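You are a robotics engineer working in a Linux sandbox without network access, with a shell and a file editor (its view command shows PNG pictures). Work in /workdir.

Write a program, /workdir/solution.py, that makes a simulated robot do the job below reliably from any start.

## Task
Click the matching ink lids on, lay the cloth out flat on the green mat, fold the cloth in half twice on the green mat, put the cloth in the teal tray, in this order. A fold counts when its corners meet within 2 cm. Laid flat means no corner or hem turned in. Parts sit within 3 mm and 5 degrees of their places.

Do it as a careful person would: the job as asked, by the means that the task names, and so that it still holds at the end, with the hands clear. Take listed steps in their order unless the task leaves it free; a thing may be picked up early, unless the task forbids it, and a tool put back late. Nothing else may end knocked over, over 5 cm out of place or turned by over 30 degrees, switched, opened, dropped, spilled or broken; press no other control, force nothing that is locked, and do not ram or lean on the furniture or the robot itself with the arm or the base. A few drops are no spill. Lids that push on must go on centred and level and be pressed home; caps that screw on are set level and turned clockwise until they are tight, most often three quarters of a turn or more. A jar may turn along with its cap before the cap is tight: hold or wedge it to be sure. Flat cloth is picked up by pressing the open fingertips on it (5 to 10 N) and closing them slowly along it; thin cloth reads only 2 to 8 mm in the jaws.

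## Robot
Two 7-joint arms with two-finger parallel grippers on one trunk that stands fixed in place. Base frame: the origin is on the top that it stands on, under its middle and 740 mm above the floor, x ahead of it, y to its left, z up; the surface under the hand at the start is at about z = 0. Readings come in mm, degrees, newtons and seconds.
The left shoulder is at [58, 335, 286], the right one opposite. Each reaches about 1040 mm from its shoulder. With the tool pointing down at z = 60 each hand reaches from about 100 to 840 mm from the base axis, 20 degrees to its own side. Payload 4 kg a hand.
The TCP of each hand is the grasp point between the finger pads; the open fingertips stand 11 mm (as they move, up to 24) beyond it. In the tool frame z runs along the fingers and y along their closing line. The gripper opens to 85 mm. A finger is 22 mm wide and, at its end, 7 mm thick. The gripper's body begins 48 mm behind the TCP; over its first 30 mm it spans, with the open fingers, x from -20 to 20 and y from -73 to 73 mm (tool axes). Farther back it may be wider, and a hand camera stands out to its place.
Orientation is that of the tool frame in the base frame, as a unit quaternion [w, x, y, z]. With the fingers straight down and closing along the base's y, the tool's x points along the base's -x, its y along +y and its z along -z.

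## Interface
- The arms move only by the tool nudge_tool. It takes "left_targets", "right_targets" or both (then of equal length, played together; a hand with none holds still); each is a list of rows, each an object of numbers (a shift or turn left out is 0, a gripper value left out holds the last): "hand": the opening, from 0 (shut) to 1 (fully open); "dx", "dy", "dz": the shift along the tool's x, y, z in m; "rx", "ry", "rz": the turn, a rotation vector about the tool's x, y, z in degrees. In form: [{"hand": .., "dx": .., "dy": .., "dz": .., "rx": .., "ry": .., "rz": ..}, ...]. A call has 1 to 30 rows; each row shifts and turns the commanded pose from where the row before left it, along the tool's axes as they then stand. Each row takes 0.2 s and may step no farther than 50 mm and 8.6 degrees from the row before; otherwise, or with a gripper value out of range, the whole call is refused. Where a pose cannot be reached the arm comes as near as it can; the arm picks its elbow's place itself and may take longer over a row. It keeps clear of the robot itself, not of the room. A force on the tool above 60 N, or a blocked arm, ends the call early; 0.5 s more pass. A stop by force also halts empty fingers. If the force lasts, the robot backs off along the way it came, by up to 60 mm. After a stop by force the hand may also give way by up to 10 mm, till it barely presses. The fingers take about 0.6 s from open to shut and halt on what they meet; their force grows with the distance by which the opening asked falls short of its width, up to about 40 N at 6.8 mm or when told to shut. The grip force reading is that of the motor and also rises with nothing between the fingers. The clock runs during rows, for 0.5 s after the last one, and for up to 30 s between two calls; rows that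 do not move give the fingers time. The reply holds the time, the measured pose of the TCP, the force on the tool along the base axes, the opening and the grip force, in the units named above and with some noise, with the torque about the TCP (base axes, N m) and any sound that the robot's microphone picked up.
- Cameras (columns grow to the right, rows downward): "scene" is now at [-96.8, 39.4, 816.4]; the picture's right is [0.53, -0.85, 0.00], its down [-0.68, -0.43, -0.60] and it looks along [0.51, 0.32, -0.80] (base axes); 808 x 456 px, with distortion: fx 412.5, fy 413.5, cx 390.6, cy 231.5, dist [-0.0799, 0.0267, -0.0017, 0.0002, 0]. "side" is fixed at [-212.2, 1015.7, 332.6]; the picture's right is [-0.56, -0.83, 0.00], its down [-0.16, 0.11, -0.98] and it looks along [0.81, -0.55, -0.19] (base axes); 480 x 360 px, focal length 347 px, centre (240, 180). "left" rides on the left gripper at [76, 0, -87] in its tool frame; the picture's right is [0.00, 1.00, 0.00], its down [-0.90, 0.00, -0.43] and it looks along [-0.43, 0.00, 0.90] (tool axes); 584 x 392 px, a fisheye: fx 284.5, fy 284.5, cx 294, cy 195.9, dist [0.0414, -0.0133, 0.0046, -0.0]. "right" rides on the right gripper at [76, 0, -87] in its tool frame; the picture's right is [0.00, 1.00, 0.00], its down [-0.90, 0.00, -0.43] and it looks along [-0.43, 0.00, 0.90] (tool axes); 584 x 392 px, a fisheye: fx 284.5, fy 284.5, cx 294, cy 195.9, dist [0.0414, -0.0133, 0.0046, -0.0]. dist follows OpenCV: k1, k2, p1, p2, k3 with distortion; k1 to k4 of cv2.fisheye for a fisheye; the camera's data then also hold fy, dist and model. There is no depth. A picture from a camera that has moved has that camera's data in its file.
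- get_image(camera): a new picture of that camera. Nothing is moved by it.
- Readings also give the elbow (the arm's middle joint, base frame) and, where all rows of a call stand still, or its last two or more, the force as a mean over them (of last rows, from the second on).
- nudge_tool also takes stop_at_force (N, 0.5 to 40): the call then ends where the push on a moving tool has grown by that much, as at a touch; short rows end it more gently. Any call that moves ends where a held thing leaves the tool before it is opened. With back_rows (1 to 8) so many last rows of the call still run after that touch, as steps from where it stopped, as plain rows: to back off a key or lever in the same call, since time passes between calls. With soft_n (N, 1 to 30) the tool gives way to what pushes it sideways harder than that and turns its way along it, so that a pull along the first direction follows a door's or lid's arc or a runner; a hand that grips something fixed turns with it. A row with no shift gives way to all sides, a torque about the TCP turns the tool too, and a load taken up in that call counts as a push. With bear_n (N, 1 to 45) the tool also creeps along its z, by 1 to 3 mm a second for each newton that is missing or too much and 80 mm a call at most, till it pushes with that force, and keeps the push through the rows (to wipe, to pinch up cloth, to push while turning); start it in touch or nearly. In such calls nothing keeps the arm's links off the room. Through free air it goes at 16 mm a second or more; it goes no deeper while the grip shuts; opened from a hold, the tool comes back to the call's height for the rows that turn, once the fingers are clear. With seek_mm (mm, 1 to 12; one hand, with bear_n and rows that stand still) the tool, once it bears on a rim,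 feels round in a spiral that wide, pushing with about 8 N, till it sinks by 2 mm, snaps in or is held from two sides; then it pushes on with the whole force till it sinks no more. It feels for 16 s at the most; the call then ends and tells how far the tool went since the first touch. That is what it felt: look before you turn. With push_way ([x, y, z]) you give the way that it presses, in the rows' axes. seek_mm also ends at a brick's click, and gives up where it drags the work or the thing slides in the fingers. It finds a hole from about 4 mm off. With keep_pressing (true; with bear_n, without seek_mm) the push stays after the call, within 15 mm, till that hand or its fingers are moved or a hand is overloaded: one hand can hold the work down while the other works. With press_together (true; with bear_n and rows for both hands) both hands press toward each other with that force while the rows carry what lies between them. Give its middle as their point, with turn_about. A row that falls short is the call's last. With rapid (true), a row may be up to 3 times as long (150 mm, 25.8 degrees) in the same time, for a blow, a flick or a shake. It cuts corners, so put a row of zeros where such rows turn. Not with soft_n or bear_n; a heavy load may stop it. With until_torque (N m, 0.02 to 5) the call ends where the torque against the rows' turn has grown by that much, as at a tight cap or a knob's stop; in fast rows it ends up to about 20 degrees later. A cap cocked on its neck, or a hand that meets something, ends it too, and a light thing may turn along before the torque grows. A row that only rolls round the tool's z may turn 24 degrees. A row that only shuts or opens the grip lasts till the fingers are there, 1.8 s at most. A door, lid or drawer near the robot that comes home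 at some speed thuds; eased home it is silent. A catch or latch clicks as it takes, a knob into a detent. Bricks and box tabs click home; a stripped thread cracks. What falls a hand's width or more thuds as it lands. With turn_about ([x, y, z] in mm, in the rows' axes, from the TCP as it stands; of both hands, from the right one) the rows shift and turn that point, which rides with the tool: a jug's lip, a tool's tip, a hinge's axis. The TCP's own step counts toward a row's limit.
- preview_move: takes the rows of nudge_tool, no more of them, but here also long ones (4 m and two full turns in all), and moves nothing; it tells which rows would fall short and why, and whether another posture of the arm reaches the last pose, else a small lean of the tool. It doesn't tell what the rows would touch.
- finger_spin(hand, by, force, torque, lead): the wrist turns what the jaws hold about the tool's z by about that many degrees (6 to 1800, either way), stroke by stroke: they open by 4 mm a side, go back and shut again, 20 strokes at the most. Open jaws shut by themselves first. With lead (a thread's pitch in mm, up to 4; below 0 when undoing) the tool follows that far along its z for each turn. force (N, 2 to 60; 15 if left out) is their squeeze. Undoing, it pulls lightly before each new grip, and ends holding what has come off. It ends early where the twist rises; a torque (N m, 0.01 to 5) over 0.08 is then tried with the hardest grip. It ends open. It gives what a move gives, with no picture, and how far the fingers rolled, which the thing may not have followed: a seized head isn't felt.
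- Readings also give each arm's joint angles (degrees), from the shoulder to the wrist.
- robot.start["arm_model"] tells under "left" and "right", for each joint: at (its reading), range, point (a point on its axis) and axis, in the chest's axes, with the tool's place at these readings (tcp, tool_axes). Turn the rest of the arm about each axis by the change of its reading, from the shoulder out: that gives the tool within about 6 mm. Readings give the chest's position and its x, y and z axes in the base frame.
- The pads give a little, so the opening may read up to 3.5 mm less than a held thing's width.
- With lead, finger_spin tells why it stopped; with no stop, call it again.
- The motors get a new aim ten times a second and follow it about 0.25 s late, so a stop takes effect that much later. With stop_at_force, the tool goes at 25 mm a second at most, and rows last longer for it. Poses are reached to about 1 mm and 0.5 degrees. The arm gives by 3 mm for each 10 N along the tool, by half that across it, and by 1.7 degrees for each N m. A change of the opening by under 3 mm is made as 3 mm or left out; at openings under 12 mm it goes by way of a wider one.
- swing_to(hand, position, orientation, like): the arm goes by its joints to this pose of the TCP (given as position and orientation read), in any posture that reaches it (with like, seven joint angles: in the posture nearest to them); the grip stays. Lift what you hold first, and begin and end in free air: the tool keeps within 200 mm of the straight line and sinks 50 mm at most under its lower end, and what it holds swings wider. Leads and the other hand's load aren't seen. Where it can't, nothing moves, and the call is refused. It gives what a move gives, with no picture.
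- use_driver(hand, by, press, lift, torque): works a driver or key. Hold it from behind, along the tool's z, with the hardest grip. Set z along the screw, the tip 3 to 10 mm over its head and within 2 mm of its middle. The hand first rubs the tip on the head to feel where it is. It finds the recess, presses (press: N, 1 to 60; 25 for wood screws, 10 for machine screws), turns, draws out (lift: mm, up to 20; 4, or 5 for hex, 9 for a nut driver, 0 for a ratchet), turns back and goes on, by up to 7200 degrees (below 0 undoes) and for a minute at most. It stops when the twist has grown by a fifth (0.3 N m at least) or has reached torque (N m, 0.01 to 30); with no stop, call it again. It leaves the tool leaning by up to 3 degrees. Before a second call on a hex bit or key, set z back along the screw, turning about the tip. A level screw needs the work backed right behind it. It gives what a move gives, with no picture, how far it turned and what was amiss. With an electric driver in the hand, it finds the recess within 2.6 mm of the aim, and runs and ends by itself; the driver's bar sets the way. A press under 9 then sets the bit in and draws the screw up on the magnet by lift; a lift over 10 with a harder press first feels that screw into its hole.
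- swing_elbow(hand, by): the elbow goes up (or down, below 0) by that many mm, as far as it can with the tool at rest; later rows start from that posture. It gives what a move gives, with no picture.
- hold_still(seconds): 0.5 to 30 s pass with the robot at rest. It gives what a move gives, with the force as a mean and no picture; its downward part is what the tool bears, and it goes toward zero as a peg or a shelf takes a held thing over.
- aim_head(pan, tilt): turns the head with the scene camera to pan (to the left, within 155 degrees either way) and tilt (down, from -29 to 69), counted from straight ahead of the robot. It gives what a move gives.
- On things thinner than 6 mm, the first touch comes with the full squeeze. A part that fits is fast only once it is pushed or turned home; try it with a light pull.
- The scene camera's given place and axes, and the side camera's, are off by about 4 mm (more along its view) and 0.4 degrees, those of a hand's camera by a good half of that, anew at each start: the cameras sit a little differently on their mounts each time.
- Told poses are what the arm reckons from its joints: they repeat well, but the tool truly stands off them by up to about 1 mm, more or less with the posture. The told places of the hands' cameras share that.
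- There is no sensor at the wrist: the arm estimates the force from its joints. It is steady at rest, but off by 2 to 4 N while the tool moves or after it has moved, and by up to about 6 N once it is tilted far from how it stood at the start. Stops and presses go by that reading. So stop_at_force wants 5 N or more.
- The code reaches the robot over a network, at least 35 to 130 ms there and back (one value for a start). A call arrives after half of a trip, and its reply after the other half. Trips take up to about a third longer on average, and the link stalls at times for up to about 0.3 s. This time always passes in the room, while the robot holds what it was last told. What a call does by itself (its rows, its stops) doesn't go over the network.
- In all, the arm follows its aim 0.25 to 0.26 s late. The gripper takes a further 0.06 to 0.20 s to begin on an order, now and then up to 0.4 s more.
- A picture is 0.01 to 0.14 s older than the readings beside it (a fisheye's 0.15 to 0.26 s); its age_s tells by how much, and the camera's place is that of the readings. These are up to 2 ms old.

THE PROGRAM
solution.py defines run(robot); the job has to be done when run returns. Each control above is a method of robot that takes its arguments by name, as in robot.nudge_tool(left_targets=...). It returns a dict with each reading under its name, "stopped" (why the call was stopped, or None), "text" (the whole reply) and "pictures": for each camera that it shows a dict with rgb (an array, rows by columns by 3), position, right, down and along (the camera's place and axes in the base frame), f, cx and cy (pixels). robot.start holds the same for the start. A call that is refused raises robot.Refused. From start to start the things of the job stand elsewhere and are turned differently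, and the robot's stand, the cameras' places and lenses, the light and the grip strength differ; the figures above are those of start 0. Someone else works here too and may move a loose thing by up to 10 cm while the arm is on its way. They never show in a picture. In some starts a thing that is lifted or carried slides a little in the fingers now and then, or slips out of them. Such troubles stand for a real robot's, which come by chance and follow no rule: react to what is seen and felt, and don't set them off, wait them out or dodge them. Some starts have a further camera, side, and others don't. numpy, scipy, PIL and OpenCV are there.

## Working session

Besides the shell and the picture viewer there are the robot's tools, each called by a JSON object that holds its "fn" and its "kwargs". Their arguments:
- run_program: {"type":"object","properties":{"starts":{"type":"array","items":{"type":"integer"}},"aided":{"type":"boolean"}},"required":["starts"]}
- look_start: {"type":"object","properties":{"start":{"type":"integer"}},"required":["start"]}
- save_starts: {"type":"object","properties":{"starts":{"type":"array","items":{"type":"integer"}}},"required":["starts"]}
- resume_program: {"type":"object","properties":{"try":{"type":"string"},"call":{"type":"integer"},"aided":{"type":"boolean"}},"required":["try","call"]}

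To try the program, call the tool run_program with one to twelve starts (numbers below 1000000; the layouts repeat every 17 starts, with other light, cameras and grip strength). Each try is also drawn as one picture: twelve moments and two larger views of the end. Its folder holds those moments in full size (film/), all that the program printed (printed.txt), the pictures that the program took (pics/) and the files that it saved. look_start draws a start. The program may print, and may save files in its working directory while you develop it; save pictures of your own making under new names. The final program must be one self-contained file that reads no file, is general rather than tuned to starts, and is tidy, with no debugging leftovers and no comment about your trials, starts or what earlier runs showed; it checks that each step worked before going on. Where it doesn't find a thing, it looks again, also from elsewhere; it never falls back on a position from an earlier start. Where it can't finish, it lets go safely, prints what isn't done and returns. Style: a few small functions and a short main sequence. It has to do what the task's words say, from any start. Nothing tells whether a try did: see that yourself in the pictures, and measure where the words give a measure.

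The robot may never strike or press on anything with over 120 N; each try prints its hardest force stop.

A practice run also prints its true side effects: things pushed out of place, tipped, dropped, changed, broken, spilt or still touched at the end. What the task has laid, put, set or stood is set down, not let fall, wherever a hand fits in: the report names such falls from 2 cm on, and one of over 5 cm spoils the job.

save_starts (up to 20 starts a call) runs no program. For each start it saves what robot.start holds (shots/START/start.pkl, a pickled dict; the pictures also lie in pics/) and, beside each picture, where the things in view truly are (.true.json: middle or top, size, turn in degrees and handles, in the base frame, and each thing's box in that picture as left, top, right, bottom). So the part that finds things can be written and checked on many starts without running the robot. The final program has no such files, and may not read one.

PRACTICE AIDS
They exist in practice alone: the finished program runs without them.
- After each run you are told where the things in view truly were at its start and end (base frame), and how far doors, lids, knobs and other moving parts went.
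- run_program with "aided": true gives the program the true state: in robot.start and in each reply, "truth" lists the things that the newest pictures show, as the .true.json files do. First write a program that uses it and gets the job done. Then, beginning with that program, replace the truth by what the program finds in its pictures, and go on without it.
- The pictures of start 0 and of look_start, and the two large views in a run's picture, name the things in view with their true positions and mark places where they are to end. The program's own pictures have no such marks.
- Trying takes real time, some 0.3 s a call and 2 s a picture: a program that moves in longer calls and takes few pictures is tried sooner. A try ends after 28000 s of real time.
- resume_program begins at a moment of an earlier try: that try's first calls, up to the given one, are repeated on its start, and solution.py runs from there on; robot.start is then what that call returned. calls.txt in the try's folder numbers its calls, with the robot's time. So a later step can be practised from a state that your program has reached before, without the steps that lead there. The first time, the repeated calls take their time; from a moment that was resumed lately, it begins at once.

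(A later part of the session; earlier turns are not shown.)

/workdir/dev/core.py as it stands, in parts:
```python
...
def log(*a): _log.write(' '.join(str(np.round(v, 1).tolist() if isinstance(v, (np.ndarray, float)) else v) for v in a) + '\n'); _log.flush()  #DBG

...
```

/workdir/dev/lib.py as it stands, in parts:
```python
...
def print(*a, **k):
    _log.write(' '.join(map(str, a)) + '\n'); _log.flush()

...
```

{"fn": "run_program", "kwargs": {"starts": [1,3,5,6,7,8,9,10,12,14,15,16], "aided": true}}

```text
start 1: the program ran to its end; ended at 701 s after 317 calls; force stops 0; side effects: none; picture: runs/121_start1/film.png
truly, at the start (base frame, mm): ink pad block middle [363.0, 317.0, 13.0], turned 52.0 degrees; red ink pad lid middle [507.0, 352.0, 8.0], turned 130.0 degrees; green ink pad lid middle [449.0, 441.0, 9.0], turned -60.0 degrees; blue ink pad lid middle [233.0, 311.0, 8.0], turned -33.0 degrees; cloth middle [550.0, 144.0, 18.0], its own corners [[617.0, 91.0, 1.0], [548.0, 20.0, 1.0], [426.0, 128.0, 15.0], [573.0, 268.0, 2.0]], 36% lying open; green mat top [677.0, 500.0, 2.0], turned -135.0 degrees; cloth tray top [901.0, 737.0, 4.0], turned -135.0 degrees
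truly, at the end (base frame, mm): ink pad block middle [364.0, 318.0, 13.0], turned 51.0 degrees; red ink pad lid middle [323.0, 269.0, 25.0], turned 140.0 degrees; green ink pad lid middle [364.0, 318.0, 25.0], turned -40.0 degrees; blue ink pad lid middle [404.0, 368.0, 25.0], turned 50.0 degrees; cloth middle [600.0, 552.0, 5.0], its own corners [[595.0, 701.0, 1.0], [794.0, 577.0, 3.0], [585.0, 346.0, 3.0], [441.0, 546.0, 3.0]], 89% lying open; green mat top [677.0, 500.0, 2.0], turned -135.0 degrees; cloth tray top [901.0, 737.0, 4.0], turned -135.0 degrees; teal tray middle [901.0, 737.0, 13.0], turned -135.0 degrees

start 3: the program ran to its end; ended at 478 s after 246 calls; force stops 0; side effects: none; picture: runs/121_start3/film.png
truly, at the start (base frame, mm): ink pad block middle [356.0, 371.0, 13.0], turned -134.0 degrees; red ink pad lid middle [211.0, 338.0, 8.0], turned -61.0 degrees; green ink pad lid middle [330.0, 474.0, 8.0], turned -105.0 degrees; blue ink pad lid middle [279.0, 420.0, 8.0], turned 149.0 degrees; cloth middle [541.0, 203.0, 19.0], its own corners [[579.0, 148.0, 1.0], [493.0, 109.0, 1.0], [429.0, 236.0, 1.0], [623.0, 327.0, 4.0]], 33% lying open; green mat top [641.0, 535.0, 2.0], turned -135.0 degrees; cloth tray top [822.0, 819.0, 4.0], turned -135.0 degrees
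truly, at the end (base frame, mm): ink pad block middle [358.0, 374.0, 13.0], turned -135.0 degrees; red ink pad lid middle [403.0, 419.0, 25.0], turned -45.0 degrees; green ink pad lid middle [358.0, 374.0, 25.0], turned -46.0 degrees; blue ink pad lid middle [313.0, 329.0, 25.0], turned 135.0 degrees; cloth middle [832.0, 799.0, 8.0], its own corners [[734.0, 776.0, 10.0], [737.0, 774.0, 11.0], [742.0, 781.0, 16.0], [735.0, 778.0, 8.0]], 27% lying open; green mat top [641.0, 535.0, 2.0], turned -135.0 degrees; cloth tray top [822.0, 819.0, 4.0], turned -135.0 degrees

start 5: the program ran to its end; ended at 704 s after 326 calls; force stops 0; side effects: none; picture: runs/121_start5/film.png
truly, at the start (base frame, mm): ink pad block middle [419.0, 309.0, 13.0], turned -136.0 degrees; red ink pad lid middle [306.0, 335.0, 8.0], turned 18.0 degrees; green ink pad lid middle [405.0, 440.0, 8.0], turned -148.0 degrees; blue ink pad lid middle [335.0, 404.0, 8.0], turned 142.0 degrees; cloth middle [570.0, 156.0, 17.0], its own corners [[628.0, 110.0, 1.0], [542.0, 54.0, 1.0], [456.0, 177.0, 9.0], [624.0, 246.0, 3.0]], 33% lying open; green mat top [677.0, 500.0, 2.0], turned -135.0 degrees; cloth tray top [885.0, 737.0, 4.0], turned -135.0 degrees
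truly, at the end (base frame, mm): ink pad block middle [416.0, 313.0, 13.0], turned -136.0 degrees; red ink pad lid middle [462.0, 357.0, 25.0], turned -46.0 degrees; green ink pad lid middle [416.0, 313.0, 25.0], turned -136.0 degrees; blue ink pad lid middle [370.0, 268.0, 25.0], turned 135.0 degrees; cloth middle [758.0, 379.0, 6.0], its own corners [[813.0, 520.0, 3.0], [620.0, 327.0, 3.0], [618.0, 339.0, 7.0], [827.0, 500.0, 5.0]], 47% lying open; green mat top [677.0, 500.0, 2.0], turned -135.0 degrees; cloth tray top [885.0, 737.0, 4.0], turned -135.0 degrees; teal tray middle [885.0, 737.0, 13.0], turned -135.0 degrees

start 6: the program ran to its end; ended at 706 s after 300 calls; force stops 0; side effects: stamp cloth is still touched; picture: runs/121_start6/film.png
truly, at the start (base frame, mm): ink pad block middle [422.0, 308.0, 13.0], turned -132.0 degrees; red ink pad lid middle [294.0, 296.0, 8.0], turned -1.0 degrees; green ink pad lid middle [398.0, 469.0, 8.0], turned -170.0 degrees; blue ink pad lid middle [345.0, 378.0, 8.0], turned -127.0 degrees; cloth middle [510.0, 174.0, 19.0], its own corners [[578.0, 130.0, 1.0], [493.0, 73.0, 1.0], [384.0, 180.0, 1.0], [574.0, 274.0, 2.0]], 32% lying open; green mat top [677.0, 500.0, 2.0], turned -135.0 degrees; cloth tray top [897.0, 734.0, 4.0], turned -132.0 degrees
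truly, at the end (base frame, mm): ink pad block middle [416.0, 309.0, 13.0], turned -132.0 degrees; red ink pad lid middle [459.0, 357.0, 25.0], turned 48.0 degrees; green ink pad lid middle [416.0, 309.0, 25.0], turned -132.0 degrees; blue ink pad lid middle [374.0, 262.0, 25.0], turned -131.0 degrees; cloth middle [504.0, 116.0, 2.0], its own corners [[507.0, 325.0, 1.0], [684.0, 134.0, 22.0], [490.0, -81.0, 13.0], [331.0, 97.0, 1.0]], 95% lying open; green mat top [677.0, 500.0, 2.0], turned -135.0 degrees; cloth tray top [897.0, 734.0, 4.0], turned -132.0 degrees

start 7: the program ran to its end; ended at 384 s after 179 calls; force stops 0; side effects: none; picture: runs/121_start7/film.png
truly, at the start (base frame, mm): ink pad block middle [414.0, 316.0, 13.0], turned 54.0 degrees; red ink pad lid middle [252.0, 330.0, 8.0], turned 32.0 degrees; green ink pad lid middle [414.0, 436.0, 8.0], turned -145.0 degrees; blue ink pad lid middle [362.0, 386.0, 8.0], turned -162.0 degrees; cloth middle [538.0, 204.0, 19.0], its own corners [[587.0, 141.0, 1.0], [499.0, 115.0, 3.0], [416.0, 234.0, 22.0], [596.0, 227.0, 3.0]], 23% lying open; green mat top [677.0, 500.0, 2.0], turned -135.0 degrees; cloth tray top [885.0, 737.0, 4.0], turned -135.0 degrees
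truly, at the end (base frame, mm): ink pad block middle [413.0, 315.0, 13.0], turned 55.0 degrees; red ink pad lid middle [376.0, 263.0, 25.0], turned 54.0 degrees; green ink pad lid middle [413.0, 315.0, 25.0], turned -34.0 degrees; blue ink pad lid middle [450.0, 367.0, 25.0], turned -126.0 degrees; cloth middle [898.0, 728.0, 8.0], its own corners [[800.0, 707.0, 10.0], [805.0, 706.0, 11.0], [806.0, 715.0, 10.0], [798.0, 710.0, 5.0]], 27% lying open; green mat top [677.0, 500.0, 2.0], turned -135.0 degrees; cloth tray top [885.0, 737.0, 4.0], turned -135.0 degrees

start 8: the program ran to its end; ended at 630 s after 298 calls; force stops 1, the hardest at 60 N; side effects: none; picture: runs/121_start8/film.png
truly, at the start (base frame, mm): ink pad block middle [417.0, 302.0, 13.0], turned -133.0 degrees; red ink pad lid middle [298.0, 323.0, 8.0], turned 101.0 degrees; green ink pad lid middle [417.0, 412.0, 8.0], turned 107.0 degrees; blue ink pad lid middle [339.0, 392.0, 8.0], turned -154.0 degrees; cloth middle [592.0, 162.0, 18.0], its own corners [[632.0, 98.0, 1.0], [537.0, 74.0, 1.0], [471.0, 209.0, 1.0], [685.0, 295.0, 20.0]], 32% lying open; green mat top [677.0, 500.0, 2.0], turned -135.0 degrees; cloth tray top [893.0, 745.0, 4.0], turned -135.0 degrees
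truly, at the end (base frame, mm): ink pad block middle [416.0, 304.0, 13.0], turned -132.0 degrees; red ink pad lid middle [460.0, 351.0, 25.0], turned 136.0 degrees; green ink pad lid middle [416.0, 304.0, 25.0], turned 48.0 degrees; blue ink pad lid middle [373.0, 257.0, 25.0], turned -133.0 degrees; cloth middle [662.0, 268.0, 14.0], its own corners [[603.0, 316.0, 5.0], [664.0, 231.0, 3.0], [733.0, 404.0, 21.0], [698.0, 220.0, 5.0]], 27% lying open; green mat top [677.0, 500.0, 2.0], turned -135.0 degrees; cloth tray top [893.0, 745.0, 4.0], turned -135.0 degrees

start 9: the program ran to its end; ended at 532 s after 259 calls; force stops 0; side effects: none; picture: runs/121_start9/film.png
truly, at the start (base frame, mm): ink pad block middle [502.0, 384.0, 14.0], turned -114.0 degrees; red ink pad lid middle [327.0, 316.0, 8.0], turned -136.0 degrees; green ink pad lid middle [408.0, 451.0, 8.0], turned 137.0 degrees; blue ink pad lid middle [285.0, 251.0, 8.0], turned -65.0 degrees; cloth middle [538.0, 204.0, 19.0], its own corners [[587.0, 141.0, 1.0], [499.0, 115.0, 3.0], [416.0, 234.0, 22.0], [596.0, 227.0, 3.0]], 23% lying open; green mat top [677.0, 500.0, 2.0], turned -135.0 degrees; cloth tray top [885.0, 737.0, 4.0], turned -135.0 degrees
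truly, at the end (base frame, mm): ink pad block middle [381.0, 360.0, 13.0], turned -114.0 degrees; red ink pad lid middle [407.0, 418.0, 25.0], turned -114.0 degrees; green ink pad lid middle [381.0, 360.0, 25.0], turned 156.0 degrees; blue ink pad lid middle [354.0, 302.0, 25.0], turned -25.0 degrees; cloth middle [641.0, 289.0, 18.0], its own corners [[632.0, 275.0, 3.0], [669.0, 315.0, 3.0], [760.0, 269.0, 1.0], [652.0, 391.0, 10.0]], 30% lying open; green mat top [677.0, 500.0, 2.0], turned -135.0 degrees; cloth tray top [885.0, 737.0, 4.0], turned -135.0 degrees

start 10: the program ran to its end; ended at 504 s after 262 calls; force stops 0; side effects: none; picture: runs/121_start10/film.png
truly, at the start (base frame, mm): ink pad block middle [513.0, 379.0, 14.0], turned -152.0 degrees; red ink pad lid middle [368.0, 305.0, 8.0], turned -86.0 degrees; green ink pad lid middle [391.0, 399.0, 8.0], turned -25.0 degrees; blue ink pad lid middle [271.0, 349.0, 8.0], turned 145.0 degrees; cloth middle [538.0, 204.0, 19.0], its own corners [[587.0, 141.0, 1.0], [499.0, 115.0, 3.0], [416.0, 234.0, 22.0], [596.0, 227.0, 3.0]], 23% lying open; green mat top [677.0, 500.0, 2.0], turned -135.0 degrees; cloth tray top [885.0, 737.0, 4.0], turned -135.0 degrees
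truly, at the end (base frame, mm): ink pad block middle [514.0, 376.0, 14.0], turned -152.0 degrees; red ink pad lid middle [570.0, 406.0, 28.0], turned -62.0 degrees; green ink pad lid middle [514.0, 376.0, 27.0], turned 28.0 degrees; blue ink pad lid middle [457.0, 346.0, 26.0], turned -153.0 degrees; cloth middle [889.0, 721.0, 8.0], its own corners [[790.0, 693.0, 6.0], [797.0, 689.0, 9.0], [807.0, 694.0, 23.0], [790.0, 694.0, 5.0]], 27% lying open; green mat top [677.0, 500.0, 2.0], turned -135.0 degrees; cloth tray top [885.0, 737.0, 4.0], turned -135.0 degrees

start 12: the program ran to its end; ended at 701 s after 299 calls; force stops 0; side effects: none; picture: runs/121_start12/film.png
truly, at the start (base frame, mm): ink pad block middle [397.0, 331.0, 13.0], turned -140.0 degrees; red ink pad lid middle [277.0, 320.0, 8.0], turned -37.0 degrees; green ink pad lid middle [404.0, 449.0, 8.0], turned 46.0 degrees; blue ink pad lid middle [323.0, 391.0, 8.0], turned -116.0 degrees; cloth middle [539.0, 164.0, 16.0], its own corners [[584.0, 116.0, 1.0], [505.0, 39.0, 1.0], [447.0, 204.0, 1.0], [661.0, 251.0, 7.0]], 35% lying open; green mat top [677.0, 500.0, 2.0], turned -135.0 degrees; cloth tray top [879.0, 748.0, 4.0], turned -132.0 degrees
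truly, at the end (base frame, mm): ink pad block middle [399.0, 339.0, 13.0], turned -138.0 degrees; red ink pad lid middle [447.0, 382.0, 25.0], turned 42.0 degrees; green ink pad lid middle [399.0, 339.0, 25.0], turned 42.0 degrees; blue ink pad lid middle [351.0, 296.0, 25.0], turned -139.0 degrees; cloth middle [576.0, 561.0, 9.0], its own corners [[721.0, 601.0, 5.0], [522.0, 442.0, 15.0], [533.0, 411.0, 8.0], [682.0, 623.0, 8.0]], 46% lying open; green mat top [677.0, 500.0, 2.0], turned -135.0 degrees; cloth tray top [879.0, 748.0, 4.0], turned -132.0 degrees; teal tray middle [879.0, 748.0, 13.0], turned -132.0 degrees

start 14: the program ran to its end; ended at 703 s after 321 calls; force stops 0; side effects: stamp cloth is still touched; picture: runs/121_start14/film.png
truly, at the start (base frame, mm): ink pad block middle [311.0, 273.0, 13.0], turned 50.0 degrees; red ink pad lid middle [243.0, 337.0, 8.0], turned -35.0 degrees; green ink pad lid middle [328.0, 430.0, 8.0], turned -135.0 degrees; blue ink pad lid middle [281.0, 387.0, 8.0], turned -133.0 degrees; cloth middle [468.0, 204.0, 19.0], its own corners [[517.0, 141.0, 1.0], [428.0, 115.0, 3.0], [345.0, 234.0, 22.0], [525.0, 227.0, 3.0]], 23% lying open; green mat top [606.0, 500.0, 2.0], turned -135.0 degrees; cloth tray top [783.0, 780.0, 4.0], turned -137.0 degrees
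truly, at the end (base frame, mm): ink pad block middle [315.0, 272.0, 13.0], turned 50.0 degrees; red ink pad lid middle [274.0, 223.0, 25.0], turned -41.0 degrees; green ink pad lid middle [315.0, 272.0, 25.0], turned -130.0 degrees; blue ink pad lid middle [356.0, 321.0, 25.0], turned -130.0 degrees; cloth middle [619.0, 486.0, 4.0], its own corners [[582.0, 291.0, 3.0], [422.0, 461.0, 3.0], [649.0, 680.0, 5.0], [816.0, 506.0, 3.0]], 90% lying open; green mat top [606.0, 500.0, 2.0], turned -135.0 degrees; cloth tray top [783.0, 780.0, 4.0], turned -137.0 degrees; teal tray middle [783.0, 780.0, 13.0], turned -137.0 degrees

start 15: the program ran to its end; ended at 353 s after 182 calls; force stops 1, the hardest at 60 N; side effects: none; picture: runs/121_start15/film.png
truly, at the start (base frame, mm): ink pad block middle [379.0, 293.0, 13.0], turned -131.0 degrees; red ink pad lid middle [241.0, 335.0, 8.0], turned 48.0 degrees; green ink pad lid middle [345.0, 403.0, 8.0], turned 50.0 degrees; blue ink pad lid middle [246.0, 223.0, 8.0], turned 37.0 degrees; cloth middle [546.0, 151.0, 19.0], its own corners [[620.0, 107.0, 1.0], [564.0, 18.0, 1.0], [423.0, 131.0, 24.0], [556.0, 275.0, 2.0]], 32% lying open; green mat top [641.0, 464.0, 2.0], turned -135.0 degrees; cloth tray top [845.0, 718.0, 4.0], turned -133.0 degrees
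truly, at the end (base frame, mm): ink pad block middle [378.0, 296.0, 13.0], turned -131.0 degrees; red ink pad lid middle [420.0, 344.0, 25.0], turned 48.0 degrees; green ink pad lid middle [378.0, 296.0, 25.0], turned 48.0 degrees; blue ink pad lid middle [336.0, 248.0, 25.0], turned 139.0 degrees; cloth middle [848.0, 731.0, 8.0], its own corners [[752.0, 733.0, 6.0], [747.0, 733.0, 12.0], [752.0, 737.0, 21.0], [753.0, 738.0, 5.0]], 26% lying open; green mat top [641.0, 464.0, 2.0], turned -135.0 degrees; cloth tray top [846.0, 720.0, 4.0], turned -134.0 degrees

start 16: the program ran to its end; ended at 443 s after 219 calls; force stops 0; side effects: none; picture: runs/121_start16/film.png
truly, at the start (base frame, mm): ink pad block middle [407.0, 379.0, 14.0], turned -131.0 degrees; red ink pad lid middle [226.0, 326.0, 8.0], turned 40.0 degrees; green ink pad lid middle [372.0, 494.0, 8.0], turned -165.0 degrees; blue ink pad lid middle [287.0, 415.0, 8.0], turned 7.0 degrees; cloth middle [503.0, 239.0, 19.0], its own corners [[552.0, 176.0, 1.0], [464.0, 150.0, 3.0], [380.0, 269.0, 22.0], [561.0, 263.0, 3.0]], 23% lying open; green mat top [641.0, 535.0, 2.0], turned -135.0 degrees; cloth tray top [850.0, 772.0, 4.0], turned -135.0 degrees
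truly, at the end (base frame, mm): ink pad block middle [406.0, 380.0, 14.0], turned -134.0 degrees; red ink pad lid middle [450.0, 426.0, 27.0], turned 46.0 degrees; green ink pad lid middle [406.0, 380.0, 26.0], turned -133.0 degrees; blue ink pad lid middle [361.0, 334.0, 25.0], turned 47.0 degrees; cloth middle [848.0, 748.0, 8.0], its own corners [[754.0, 725.0, 17.0], [754.0, 725.0, 19.0], [759.0, 727.0, 18.0], [754.0, 726.0, 5.0]], 26% lying open; green mat top [641.0, 535.0, 2.0], turned -135.0 degrees; cloth tray top [850.0, 772.0, 4.0], turned -135.0 degrees
```

```bash
cd /workdir; cat > dev/s.sh <<'EOF'
cd /workdir; for d in $(ls -d runs/$1_* | sort -t t -k3 -n); do echo "== $d"; python3 - $d <<'PY'
import sys,re
out=[];t=0
for l in open(sys.argv[1]+'/log.txt'):
    m=re.match(r'\[\d+\] t=([\d.]+)',l)
    if m: t=int(float(m.group(1)))
    if l.startswith('PARAM'): out.append(l.strip()[6:40])
    elif l.startswith('TROUBLE'): out.append('T:'+l[8:].strip())
    elif l.startswith('PASS'): out.append('P'+re.search(r'\[.*?\]',l).group(0).replace('.0','').replace(' ',''))
    elif l.startswith('SLIDE'): out.append('s')
    elif l.startswith('BRUSH'): out.append('b')
    elif l.startswith('NOTE lost'): out.append('lost')
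    elif l.startswith('PEEK shaken'): out.append('SHAKE')
    elif l.startswith('GRIP'): out.append('g'+'/'.join(re.findall(r'(?:\(|GRIP )([\d.]+)(?:,| |$)',l.strip())))
    elif l.startswith('NOTE strip'): out.append('jut'+l.split()[-1]+'@'+l.split()[2])
    elif l.startswith('VERDICT beyond'): out.append('bey'+l[15:].strip())
    elif l.startswith('VERDICT'): 
        m=re.search(r'\] \[.*?\] (\[.*?\]) ([\d.]+) .* rumpled ([\d.]+)',l); out.append(f"V{max(map(abs,eval(m.group(1)))):.0f}/{float(m.group(2)):.0f}/{float(m.group(3)):.0f}")
    elif l.startswith('STAGE'):
        m=re.search(r'pairs (\[.*?\]) all (\d+)',l); n=' '.join(w for w in l.split()[1:3] if w.isupper())
        out.append(('\n  ' if n in('FLAT','LIDS') else '')+f"{n}({t}"+((' '+(m.group(1).replace('.0','') if 'STRIP' in n else m.group(2))) if m and n!='FLAT' else '')+')')
    elif l.startswith('FAILED'): out.append(l.strip())
    elif 'passed its limit' in l or 'blocked' in l: out.append('!'+l.split()[0])
print(' '.join(out))
PY
done
EOF
bash dev/s.sh 121
```

```text
== runs/121_start1
False 62 T:a lid slipped from the fingers 
  LIDS(103) P[-1,0] g9.9/3.2 P[0,1] g5.3/4.8 s s s 
  FLAT(260) g4.4/2.8 V10/4/104 STRIP(294 [3, 10]) jut-300.9@178.9 g2.8 STRIP(316 [14, 36]) jut5.5@97.7 g3.2 STRIP(336 [15, 40]) jut23.0@90.0 g12.9 STRIP(350 [15, 36]) jut23.0@90.0 g12.9 STRIP(363 [15, 35]) jut21.9@90.0 g2.3 PACKET(388 213) bey[3.9, 0.0] V66/19/745 P[-1,0] g2.8 SHAKE P[0,-1] g6.4/8.5 P[0,1] g5.5 SHAKE P[-1,0] g5.3/6.0 P[-1,0] g8.1/6.4 P[1,0] g4.4/9.7 P[0,-1] g2.3/7.1 s s FAILED time cap
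== runs/121_start3
True 62 T:the red lid lay upside down T:the red lid lay upside down 
  LIDS(167) P[-1,0] g6.0/2.4 P[1,0] g8.8/0.0 P[0,1] g2.7/6.0 s s s s s 
  FLAT(365) g3.6/2.7 V10/6/0 STRIP(400 [3, 15]) jut-292.4@179.8 g2.4 STRIP(423 [3, 22]) jut25.9@90.9 g2.7 PACKET(445 7) bey[0.0, 0.0] V7/5/0 g3.6 TRAY(474 11) V18/7/0 DONE(478)
== runs/121_start5
True 56 T:the red lid lay upside down T:a lid slipped from the fingers T:the red lid lay upside down 
  LIDS(187) P[-1,0] g5.9/5.9 P[0,1] g2.6/6.9 s s s s 
  FLAT(376) g2.6/3.3 V4/5/0 STRIP(409 [4, 10]) jut-291.9@180.0 g4.0 STRIP(430 [4, 9]) jut21.5@96.4 g2.3 PACKET(455 47) bey[1.0, 14.3] V15/22/220 P[0,1] g7.6 SHAKE P[-1,0] g5.3/3.3 ![250] ![251] P[0,1] g5.9/8.2 ![268] P[0,-1] g5.9/5.6 P[0,1] g7.9/5.3 ![300] P[0,-1] g7.6/8.2 P[0,1] FAILED time cap
== runs/121_start6
False 56 
  LIDS(85) P[-1,0] g9.2/3.0 P[0,1] g3.3/6.3 s s s s 
  FLAT(264) g3.0/3.0 V3/4/0 STRIP(296 [16, 7]) jut-295.1@180.9 g3.0 STRIP(319 [16, 15]) jut27.8@91.4 g3.0 PACKET(342 19) bey[1.9, 3.1] V3/5/740 P[0,-1] g4.4 SHAKE P[0,-1] g5.2/7.0 lost P[0,-1] g4.8/4.8 s s s s b s P[0,1] g1.5/3.3 lost s s s s b b s P[-1,0] g5.5/4.8 FAILED time cap
== runs/121_start7
False 56 
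  LIDS(83) P[-1,0] g7.6/8.0 P[0,-1] g8.0/4.0 s s s 
  FLAT(267) g2.8/2.8 V5/5/0 STRIP(303 [7, 22]) jut-295.5@179.7 g2.8 STRIP(322 [7, 20]) jut26.5@90.9 g2.4 PACKET(350 17) bey[0.0, 2.2] V7/7/0 g3.6 TRAY(380 11) V10/8/0 DONE(384)
== runs/121_start8
True 56 T:the red lid lay upside down T:the red lid lay upside down 
  LIDS(163) P[-1,0] g8.2/4.3 P[0,1] g2.3/3.9 s 
  FLAT(290) g3.5/2.7 V5/4/0 STRIP(322 [2, 10]) jut-294.8@179.1 g2.3 STRIP(343 [2, 27]) jut38.3@87.5 P[1,0] g5.5 SHAKE P[0,-1] g5.5 SHAKE P[0,1] g3.9/2.7 P[-1,0] ![233] g30.0/31.2 P[0,1] g3.1/2.7 P[-1,0] g5.1 SHAKE P[0,1] g3.9/6.2 P[0,1] g3.1 SHAKE FAILED the cloth does not lie flat 630.4
== runs/121_start9
False 56 T:the red lid was missed 
  LIDS(88) P[-1,0] g6.0/10.8 P[0,1] g4.8/3.9 s s s s b b s P[0,-1] g6.3/2.4 P[0,1] g6.0 SHAKE P[0,-1] g5.7/5.7 P[0,1] g3.3 SHAKE P[0,1] g5.1/6.3 P[0,1] g2.1 SHAKE FAILED the cloth does not lie flat 531.7
== runs/121_start10
True 56 T:the red lid lay upside down T:the red lid lay upside down 
  LIDS(180) P[-1,0] g8.8/6.5 P[0,1] g6.0/8.0 s s s s 
  FLAT(369) g3.2/3.6 V8/5/0 STRIP(402 [2, 4]) jut-292.9@180.0 g6.8 STRIP(424 [2, 23]) jut34.0@89.7 g6.0 PACKET(451 35) bey[1.1, 0.0] V5/5/83 g2.0 TRAY(481 25) V9/7/83 DONE(503)
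== runs/121_start12
False 62 
  LIDS(97) P[0,-1] g7.6/4.4 P[-1,0] g3.1/4.4 P[0,1] g3.6/5.2 ![116] s 
  FLAT(264) g3.6/2.7 V23/16/0 BAD STRIP(297 [12, 24]) P[0,1] g6.3/2.7 P[0,-1] g5.2/3.1 P[0,1] g4.8 SHAKE P[0,1] g5.2/6.1 ![195] s s s s b b b s P[0,-1] g4.8/2.3 s s 
  FLAT(623) g3.6/4.4 V17/12/0 BAD STRIP(655 [8, 26]) P[0,1] g5.2/5.2 P[0,-1] FAILED time cap
== runs/121_start14
True 62 T:the red lid lay upside down T:the red lid lay upside down 
  LIDS(169) P[-1,0] g8.8/6.4 P[0,1] g3.2/4.8 s s P[1,0] g3.2 SHAKE P[0,-1] g10.0/5.6 s s s s b b b s s P[0,1] g8.0/2.4 s 
  FLAT(574) g2.4/0.0 V101/10/488 BAD STRIP(603 [241, 244]) P[0,-1] g6.0/4.8 s s s 
  FLAT(688) FAILED time cap
== runs/121_start15
False 56 
  LIDS(81) P[-1,0] g3.6/6.3 P[1,0] g7.1/5.2 lost P[0,1] ![102] g16.0/18.1 s s 
  FLAT(232) g4.4/4.4 V6/7/0 STRIP(265 [5, 4]) jut-298.2@179.3 g4.4 STRIP(288 [7, 20]) jut24.2@90.3 g4.0 PACKET(316 18) bey[6.1, 6.9] V8/10/0 g4.0 TRAY(348 16) V15/5/0 DONE(352)
== runs/121_start16
False 56 
  LIDS(88) P[-1,0] g7.6/6.7 P[0,1] g2.8/2.8 s s s s 
  FLAT(289) g4.5/3.1 V6/3/0 STRIP(321 [11, 5]) jut-294.4@180.0 g2.8 STRIP(343 [10, 14]) jut31.5@91.6 g13.7 STRIP(356 [10, 14]) jut31.1@91.4 g14.3 STRIP(369 [10, 14]) jut29.9@91.4 g3.1 PACKET(391 9) bey[0.0, 0.0] V7/7/0 g3.9 TRAY(423 14) V12/4/0 DONE(442)
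```

```bash
cd /workdir; python3 dev/stage.py 121 200 'PASS' 'STAGE FLAT' 9,14 270 1; grep "^PASS\|^SPAN" runs/121_start9/log.txt runs/121_start14/log.txt | cut -c15-120
```

```text
9/log.txt:PASS [-1.0, 0.0] [[-375.0, -149.0], [-356.0, -15.0]] 655.3
9/log.txt:SPAN 180.9
9/log.txt:PASS [0.0, 1.0] [[-332.0, -85.0], [-533.0, -54.0]] 507.0
9/log.txt:SPAN 203.7
9/log.txt:PASS [0.0, -1.0] [[-100.0, -72.0], [101.0, -66.0]] 933.6
9/log.txt:SPAN 216.6
9/log.txt:PASS [0.0, 1.0] [[88.0, 114.0], [1.0, 28.0]] 1046.7
9/log.txt:PASS [0.0, -1.0] [[-60.0, -127.0], [-210.0, -193.0]] 821.7
9/log.txt:SPAN 182.1
9/log.txt:PASS [0.0, 1.0] [[-32.0, -128.0], [87.0, -120.0]] 998.8
9/log.txt:PASS [0.0, 1.0] [[-243.0, -173.0], [-99.0, -106.0]] 787.3
9/log.txt:SPAN 179.1
9/log.txt:PASS [0.0, 1.0] [[72.0, 178.0], [-119.0, 176.0]] 968.8
14/log.txt:PASS [-1.0, 0.0] [[-371.0, -151.0], [-352.0, -16.0]] 612.2
14/log.txt:SPAN 197.0
14/log.txt:PASS [0.0, 1.0] [[-341.0, -80.0], [-511.0, -52.0]] 493.3
14/log.txt:SPAN 219.2
14/log.txt:PASS [1.0, 0.0] [[-27.0, -18.0], [96.0, 185.0]] 971.3
14/log.txt:PASS [0.0, -1.0] [[-53.0, -153.0], [-184.0, -200.0]] 796.8
14/log.txt:SPAN 161.7
14/log.txt:PASS [0.0, 1.0] [[113.0, 106.0], [-112.0, 98.0]] 919.4
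14/log.txt:SPAN 232.0
14/log.txt:PASS [0.0, -1.0] [[-147.0, -112.0], [127.0, -123.0]] 838.9
14/log.txt:SPAN 271.0
```

View /tmp/a.png

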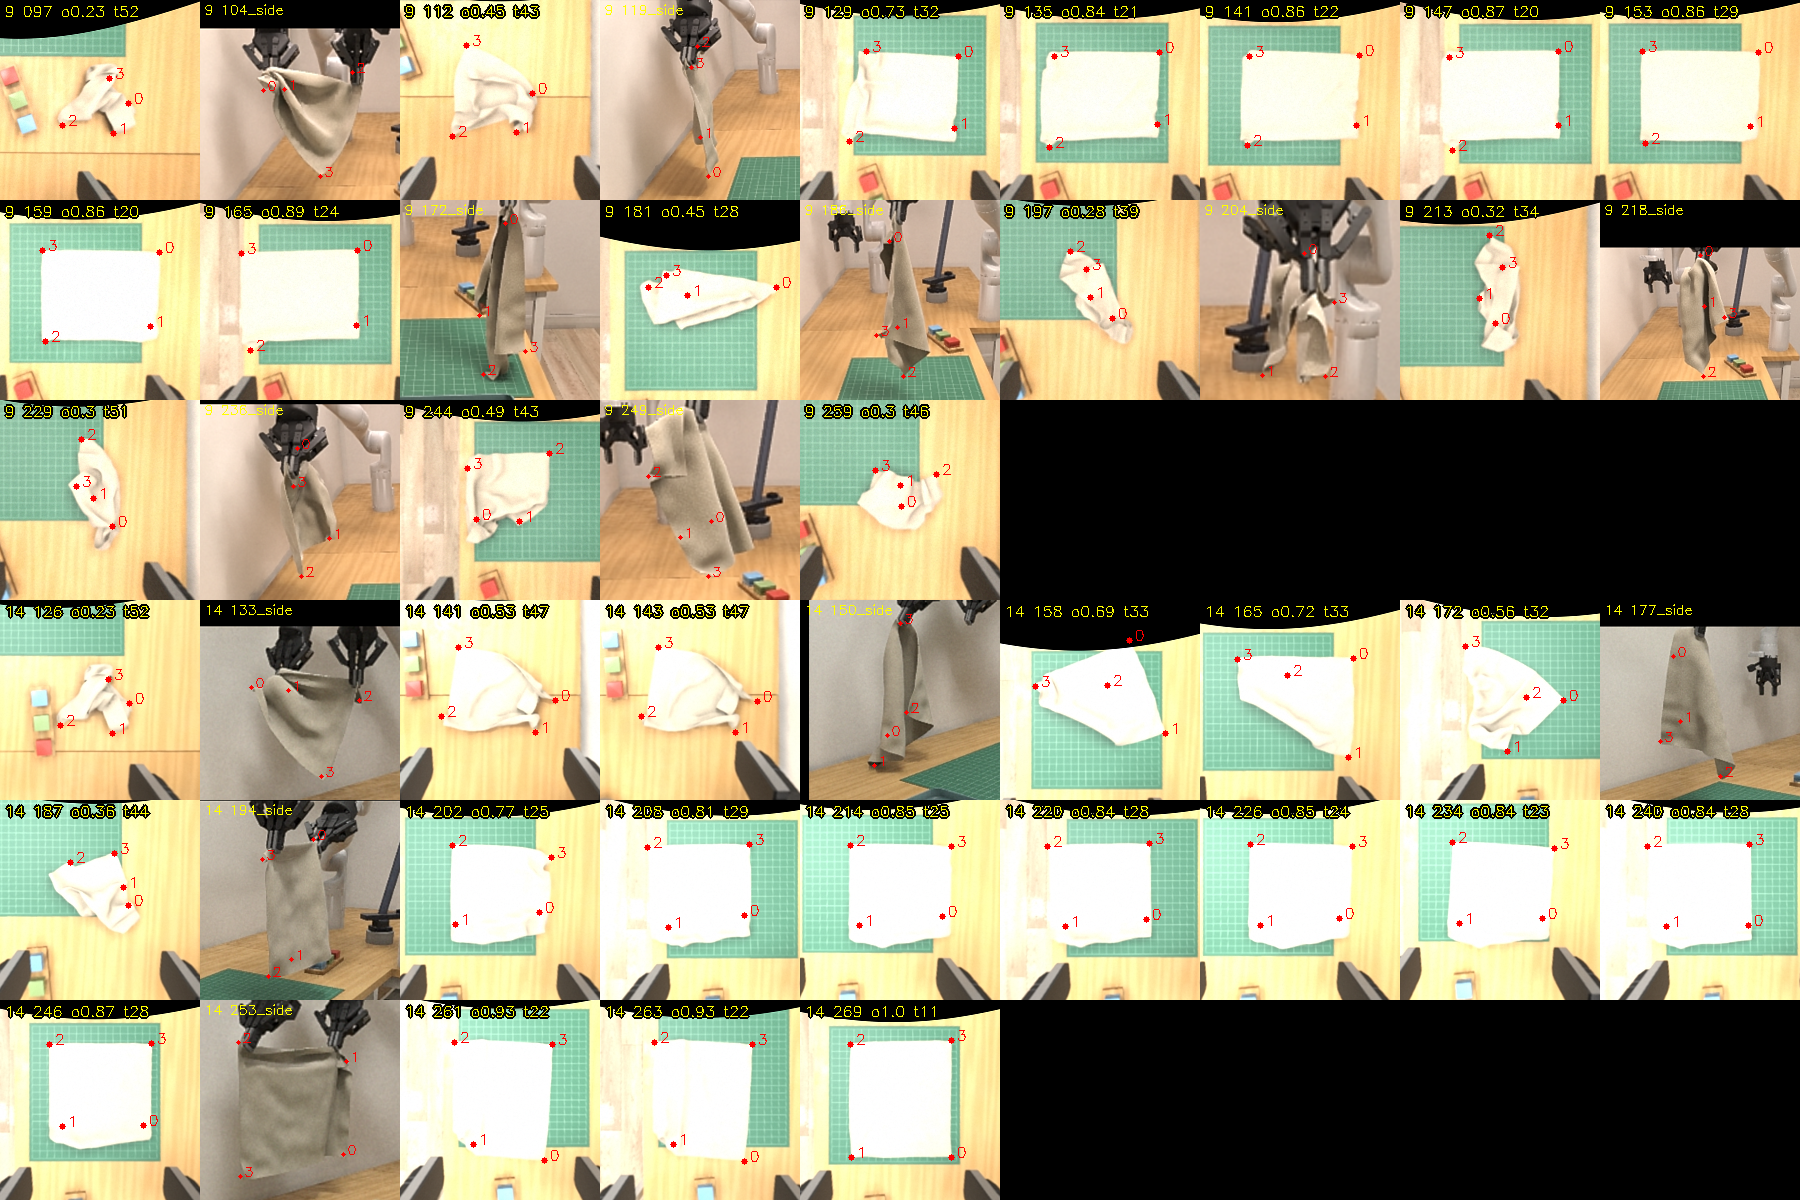

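```bash
cd /workdir; python3 dev/stage.py 121 225 'STAGE FLAT' 'VERDICT beyond|STAGE BAD|PASS' 1,5,6,8,10,12,7 190 1; for s in 1 5 6 8 10 12 7; do grep "STAGE FLAT\|STAGE STRIP\|STAGE BAD\|STAGE PACKET\|PEEK hang1" runs/121_start$s/log.txt | head -6 | cut -c1-130; echo; done
```

```text
STAGE FLAT [[113, -153, 3], [-163, -151, 3], [-164, 165, 3], [111, 163, 3]] pairs [276.0, 275.0] all 422 open 1.0
PEEK hang1 [[109, -317, 22], [-162, -288, 29], [-168, -290, 16], [102, -310, 26]] pairs [11.0, 15.0] all 279 open 0.1
STAGE STRIP [[106, -161, 5], [-171, -141, 4], [-170, -151, 3], [107, -158, 4]] pairs [3.0, 10.0] all 279 open 0.5
STAGE STRIP [[-40, -45, 8], [-54, 231, 0], [-86, 214, 1], [-33, -54, 14]] pairs [14.0, 36.0] all 286 open 0.5
STAGE STRIP [[-38, -18, 8], [-13, 247, -20], [-51, 239, -10], [-32, -30, 15]] pairs [15.0, 40.0] all 280 open 0.5
STAGE STRIP [[-38, -18, 8], [-13, 241, -20], [-48, 238, -12], [-32, -30, 15]] pairs [15.0, 36.0] all 274 open 0.5

STAGE FLAT [[110, -158, 3], [-163, -153, 3], [-163, 160, 3], [114, 158, 3]] pairs [273.0, 276.0] all 419 open 1.0
PEEK hang1 [[120, -301, 23], [-151, -281, 21], [-165, -279, 15], [111, -295, 20]] pairs [11.0, 15.0] all 285 open 0.1
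STAGE STRIP [[116, -154, 5], [-156, -151, 5], [-166, -151, 3], [112, -153, 3]] pairs [4.0, 10.0] all 282 open 0.5
STAGE STRIP [[-56, -47, 5], [-84, 224, 2], [-86, 233, -1], [-57, -44, 3]] pairs [4.0, 9.0] all 282 open 0.5
STAGE PACKET [[-57, -47, 5], [-78, -6, 12], [-81, -11, 15], [-57, -44, 3]] pairs [3.0, 7.0] all 47 open 0.3

STAGE FLAT [[108, -161, 3], [-164, -154, 9], [-161, 163, 4], [116, 156, 3]] pairs [272.0, 277.0] all 421 open 1.0
PEEK hang1 [[119, -298, 29], [-154, -272, 18], [-162, -264, 19], [105, -300, 34]] pairs [15.0, 11.0] all 283 open 0.1
STAGE STRIP [[114, -153, 17], [-159, -156, 12], [-162, -156, 6], [110, -138, 15]] pairs [16.0, 7.0] all 276 open 0.5
STAGE STRIP [[-58, -31, 15], [-62, 242, 10], [-63, 244, -5], [-43, -26, 15]] pairs [16.0, 15.0] all 276 open 0.5
STAGE PACKET [[-59, -33, 5], [-58, -34, 7], [-59, -27, 14], [-43, -22, 5]] pairs [3.0, 19.0] all 19 open 0.3

STAGE FLAT [[117, -156, 3], [-149, -153, 9], [-153, 161, 3], [122, 158, 3]] pairs [266.0, 274.0] all 416 open 1.0
PEEK hang1 [[126, -310, 25], [-143, -296, 19], [-153, -292, 18], [122, -296, 23]] pairs [15.0, 11.0] all 280 open 0.1
STAGE STRIP [[122, -157, 8], [-147, -154, 8], [-156, -155, 5], [121, -156, 6]] pairs [2.0, 10.0] all 278 open 0.5
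STAGE STRIP [[-67, -15, 8], [-48, 252, -10], [-52, 238, -33], [-66, -16, 7]] pairs [2.0, 27.0] all 269 open 0.5

STAGE FLAT [[115, -160, 3], [-159, -153, 12], [-156, 152, 3], [111, 158, 4]] pairs [274.0, 267.0] all 413 open 1.0
PEEK hang1 [[122, -312, 29], [-151, -293, 20], [-156, -288, 18], [117, -292, 22]] pairs [22.0, 7.0] all 279 open 0.1
STAGE STRIP [[116, -153, 5], [-158, -146, 14], [-160, -148, 11], [115, -153, 3]] pairs [2.0, 4.0] all 276 open 0.5
STAGE STRIP [[-65, -24, 5], [-52, 249, -6], [-52, 240, -27], [-65, -24, 3]] pairs [2.0, 23.0] all 273 open 0.5
STAGE PACKET [[-65, -24, 5], [-58, -24, 8], [-47, -13, 30], [-65, -24, 3]] pairs [2.0, 27.0] all 35 open 0.3

STAGE FLAT [[113, -151, 8], [-154, -141, 13], [-156, 161, 6], [112, 162, 3]] pairs [268.0, 269.0] all 412 open 1.0
PEEK hang1 [[120, -313, 30], [-143, -293, 25], [-168, -284, 36], [105, -297, 22]] pairs [23.0, 29.0] all 289 open 0.1
STAGE BAD STRIP [[113, -151, 9], [-152, -138, 15], [-173, -129, 9], [101, -153, 7]] pairs [12.0, 24.0] all 287 open 0.5
STAGE FLAT [[114, -153, 9], [-151, -144, 14], [-158, 163, 3], [115, 159, 3]] pairs [265.0, 274.0] all 417 open 1.0
PEEK hang1 [[120, -311, 29], [-144, -302, 22], [-165, -297, 27], [109, -297, 23]] pairs [19.0, 23.0] all 286 open 0.1
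STAGE BAD STRIP [[116, -150, 10], [-143, -146, 11], [-168, -139, 6], [109, -151, 6]] pairs [8.0, 26.0] all 284 open 0.5

STAGE FLAT [[114, -161, 8], [-156, -148, 23], [-161, 152, 3], [108, 153, 5]] pairs [270.0, 269.0] all 416 open 1.0
PEEK hang1 [[120, -310, 29], [-154, -310, 25], [-159, -299, 20], [112, -287, 22]] pairs [26.0, 13.0] all 279 open 0.1
STAGE STRIP [[113, -154, 10], [-158, -145, 23], [-163, -152, 3], [112, -154, 3]] pairs [7.0, 22.0] all 277 open 0.5
STAGE STRIP [[-53, -33, 10], [-49, 240, 9], [-54, 237, -10], [-53, -33, 3]] pairs [7.0, 20.0] all 274 open 0.5
STAGE PACKET [[-54, -33, 8], [-52, -29, 9], [-58, -17, 7], [-52, -33, 3]] pairs [5.0, 14.0] all 17 open 0.3
```

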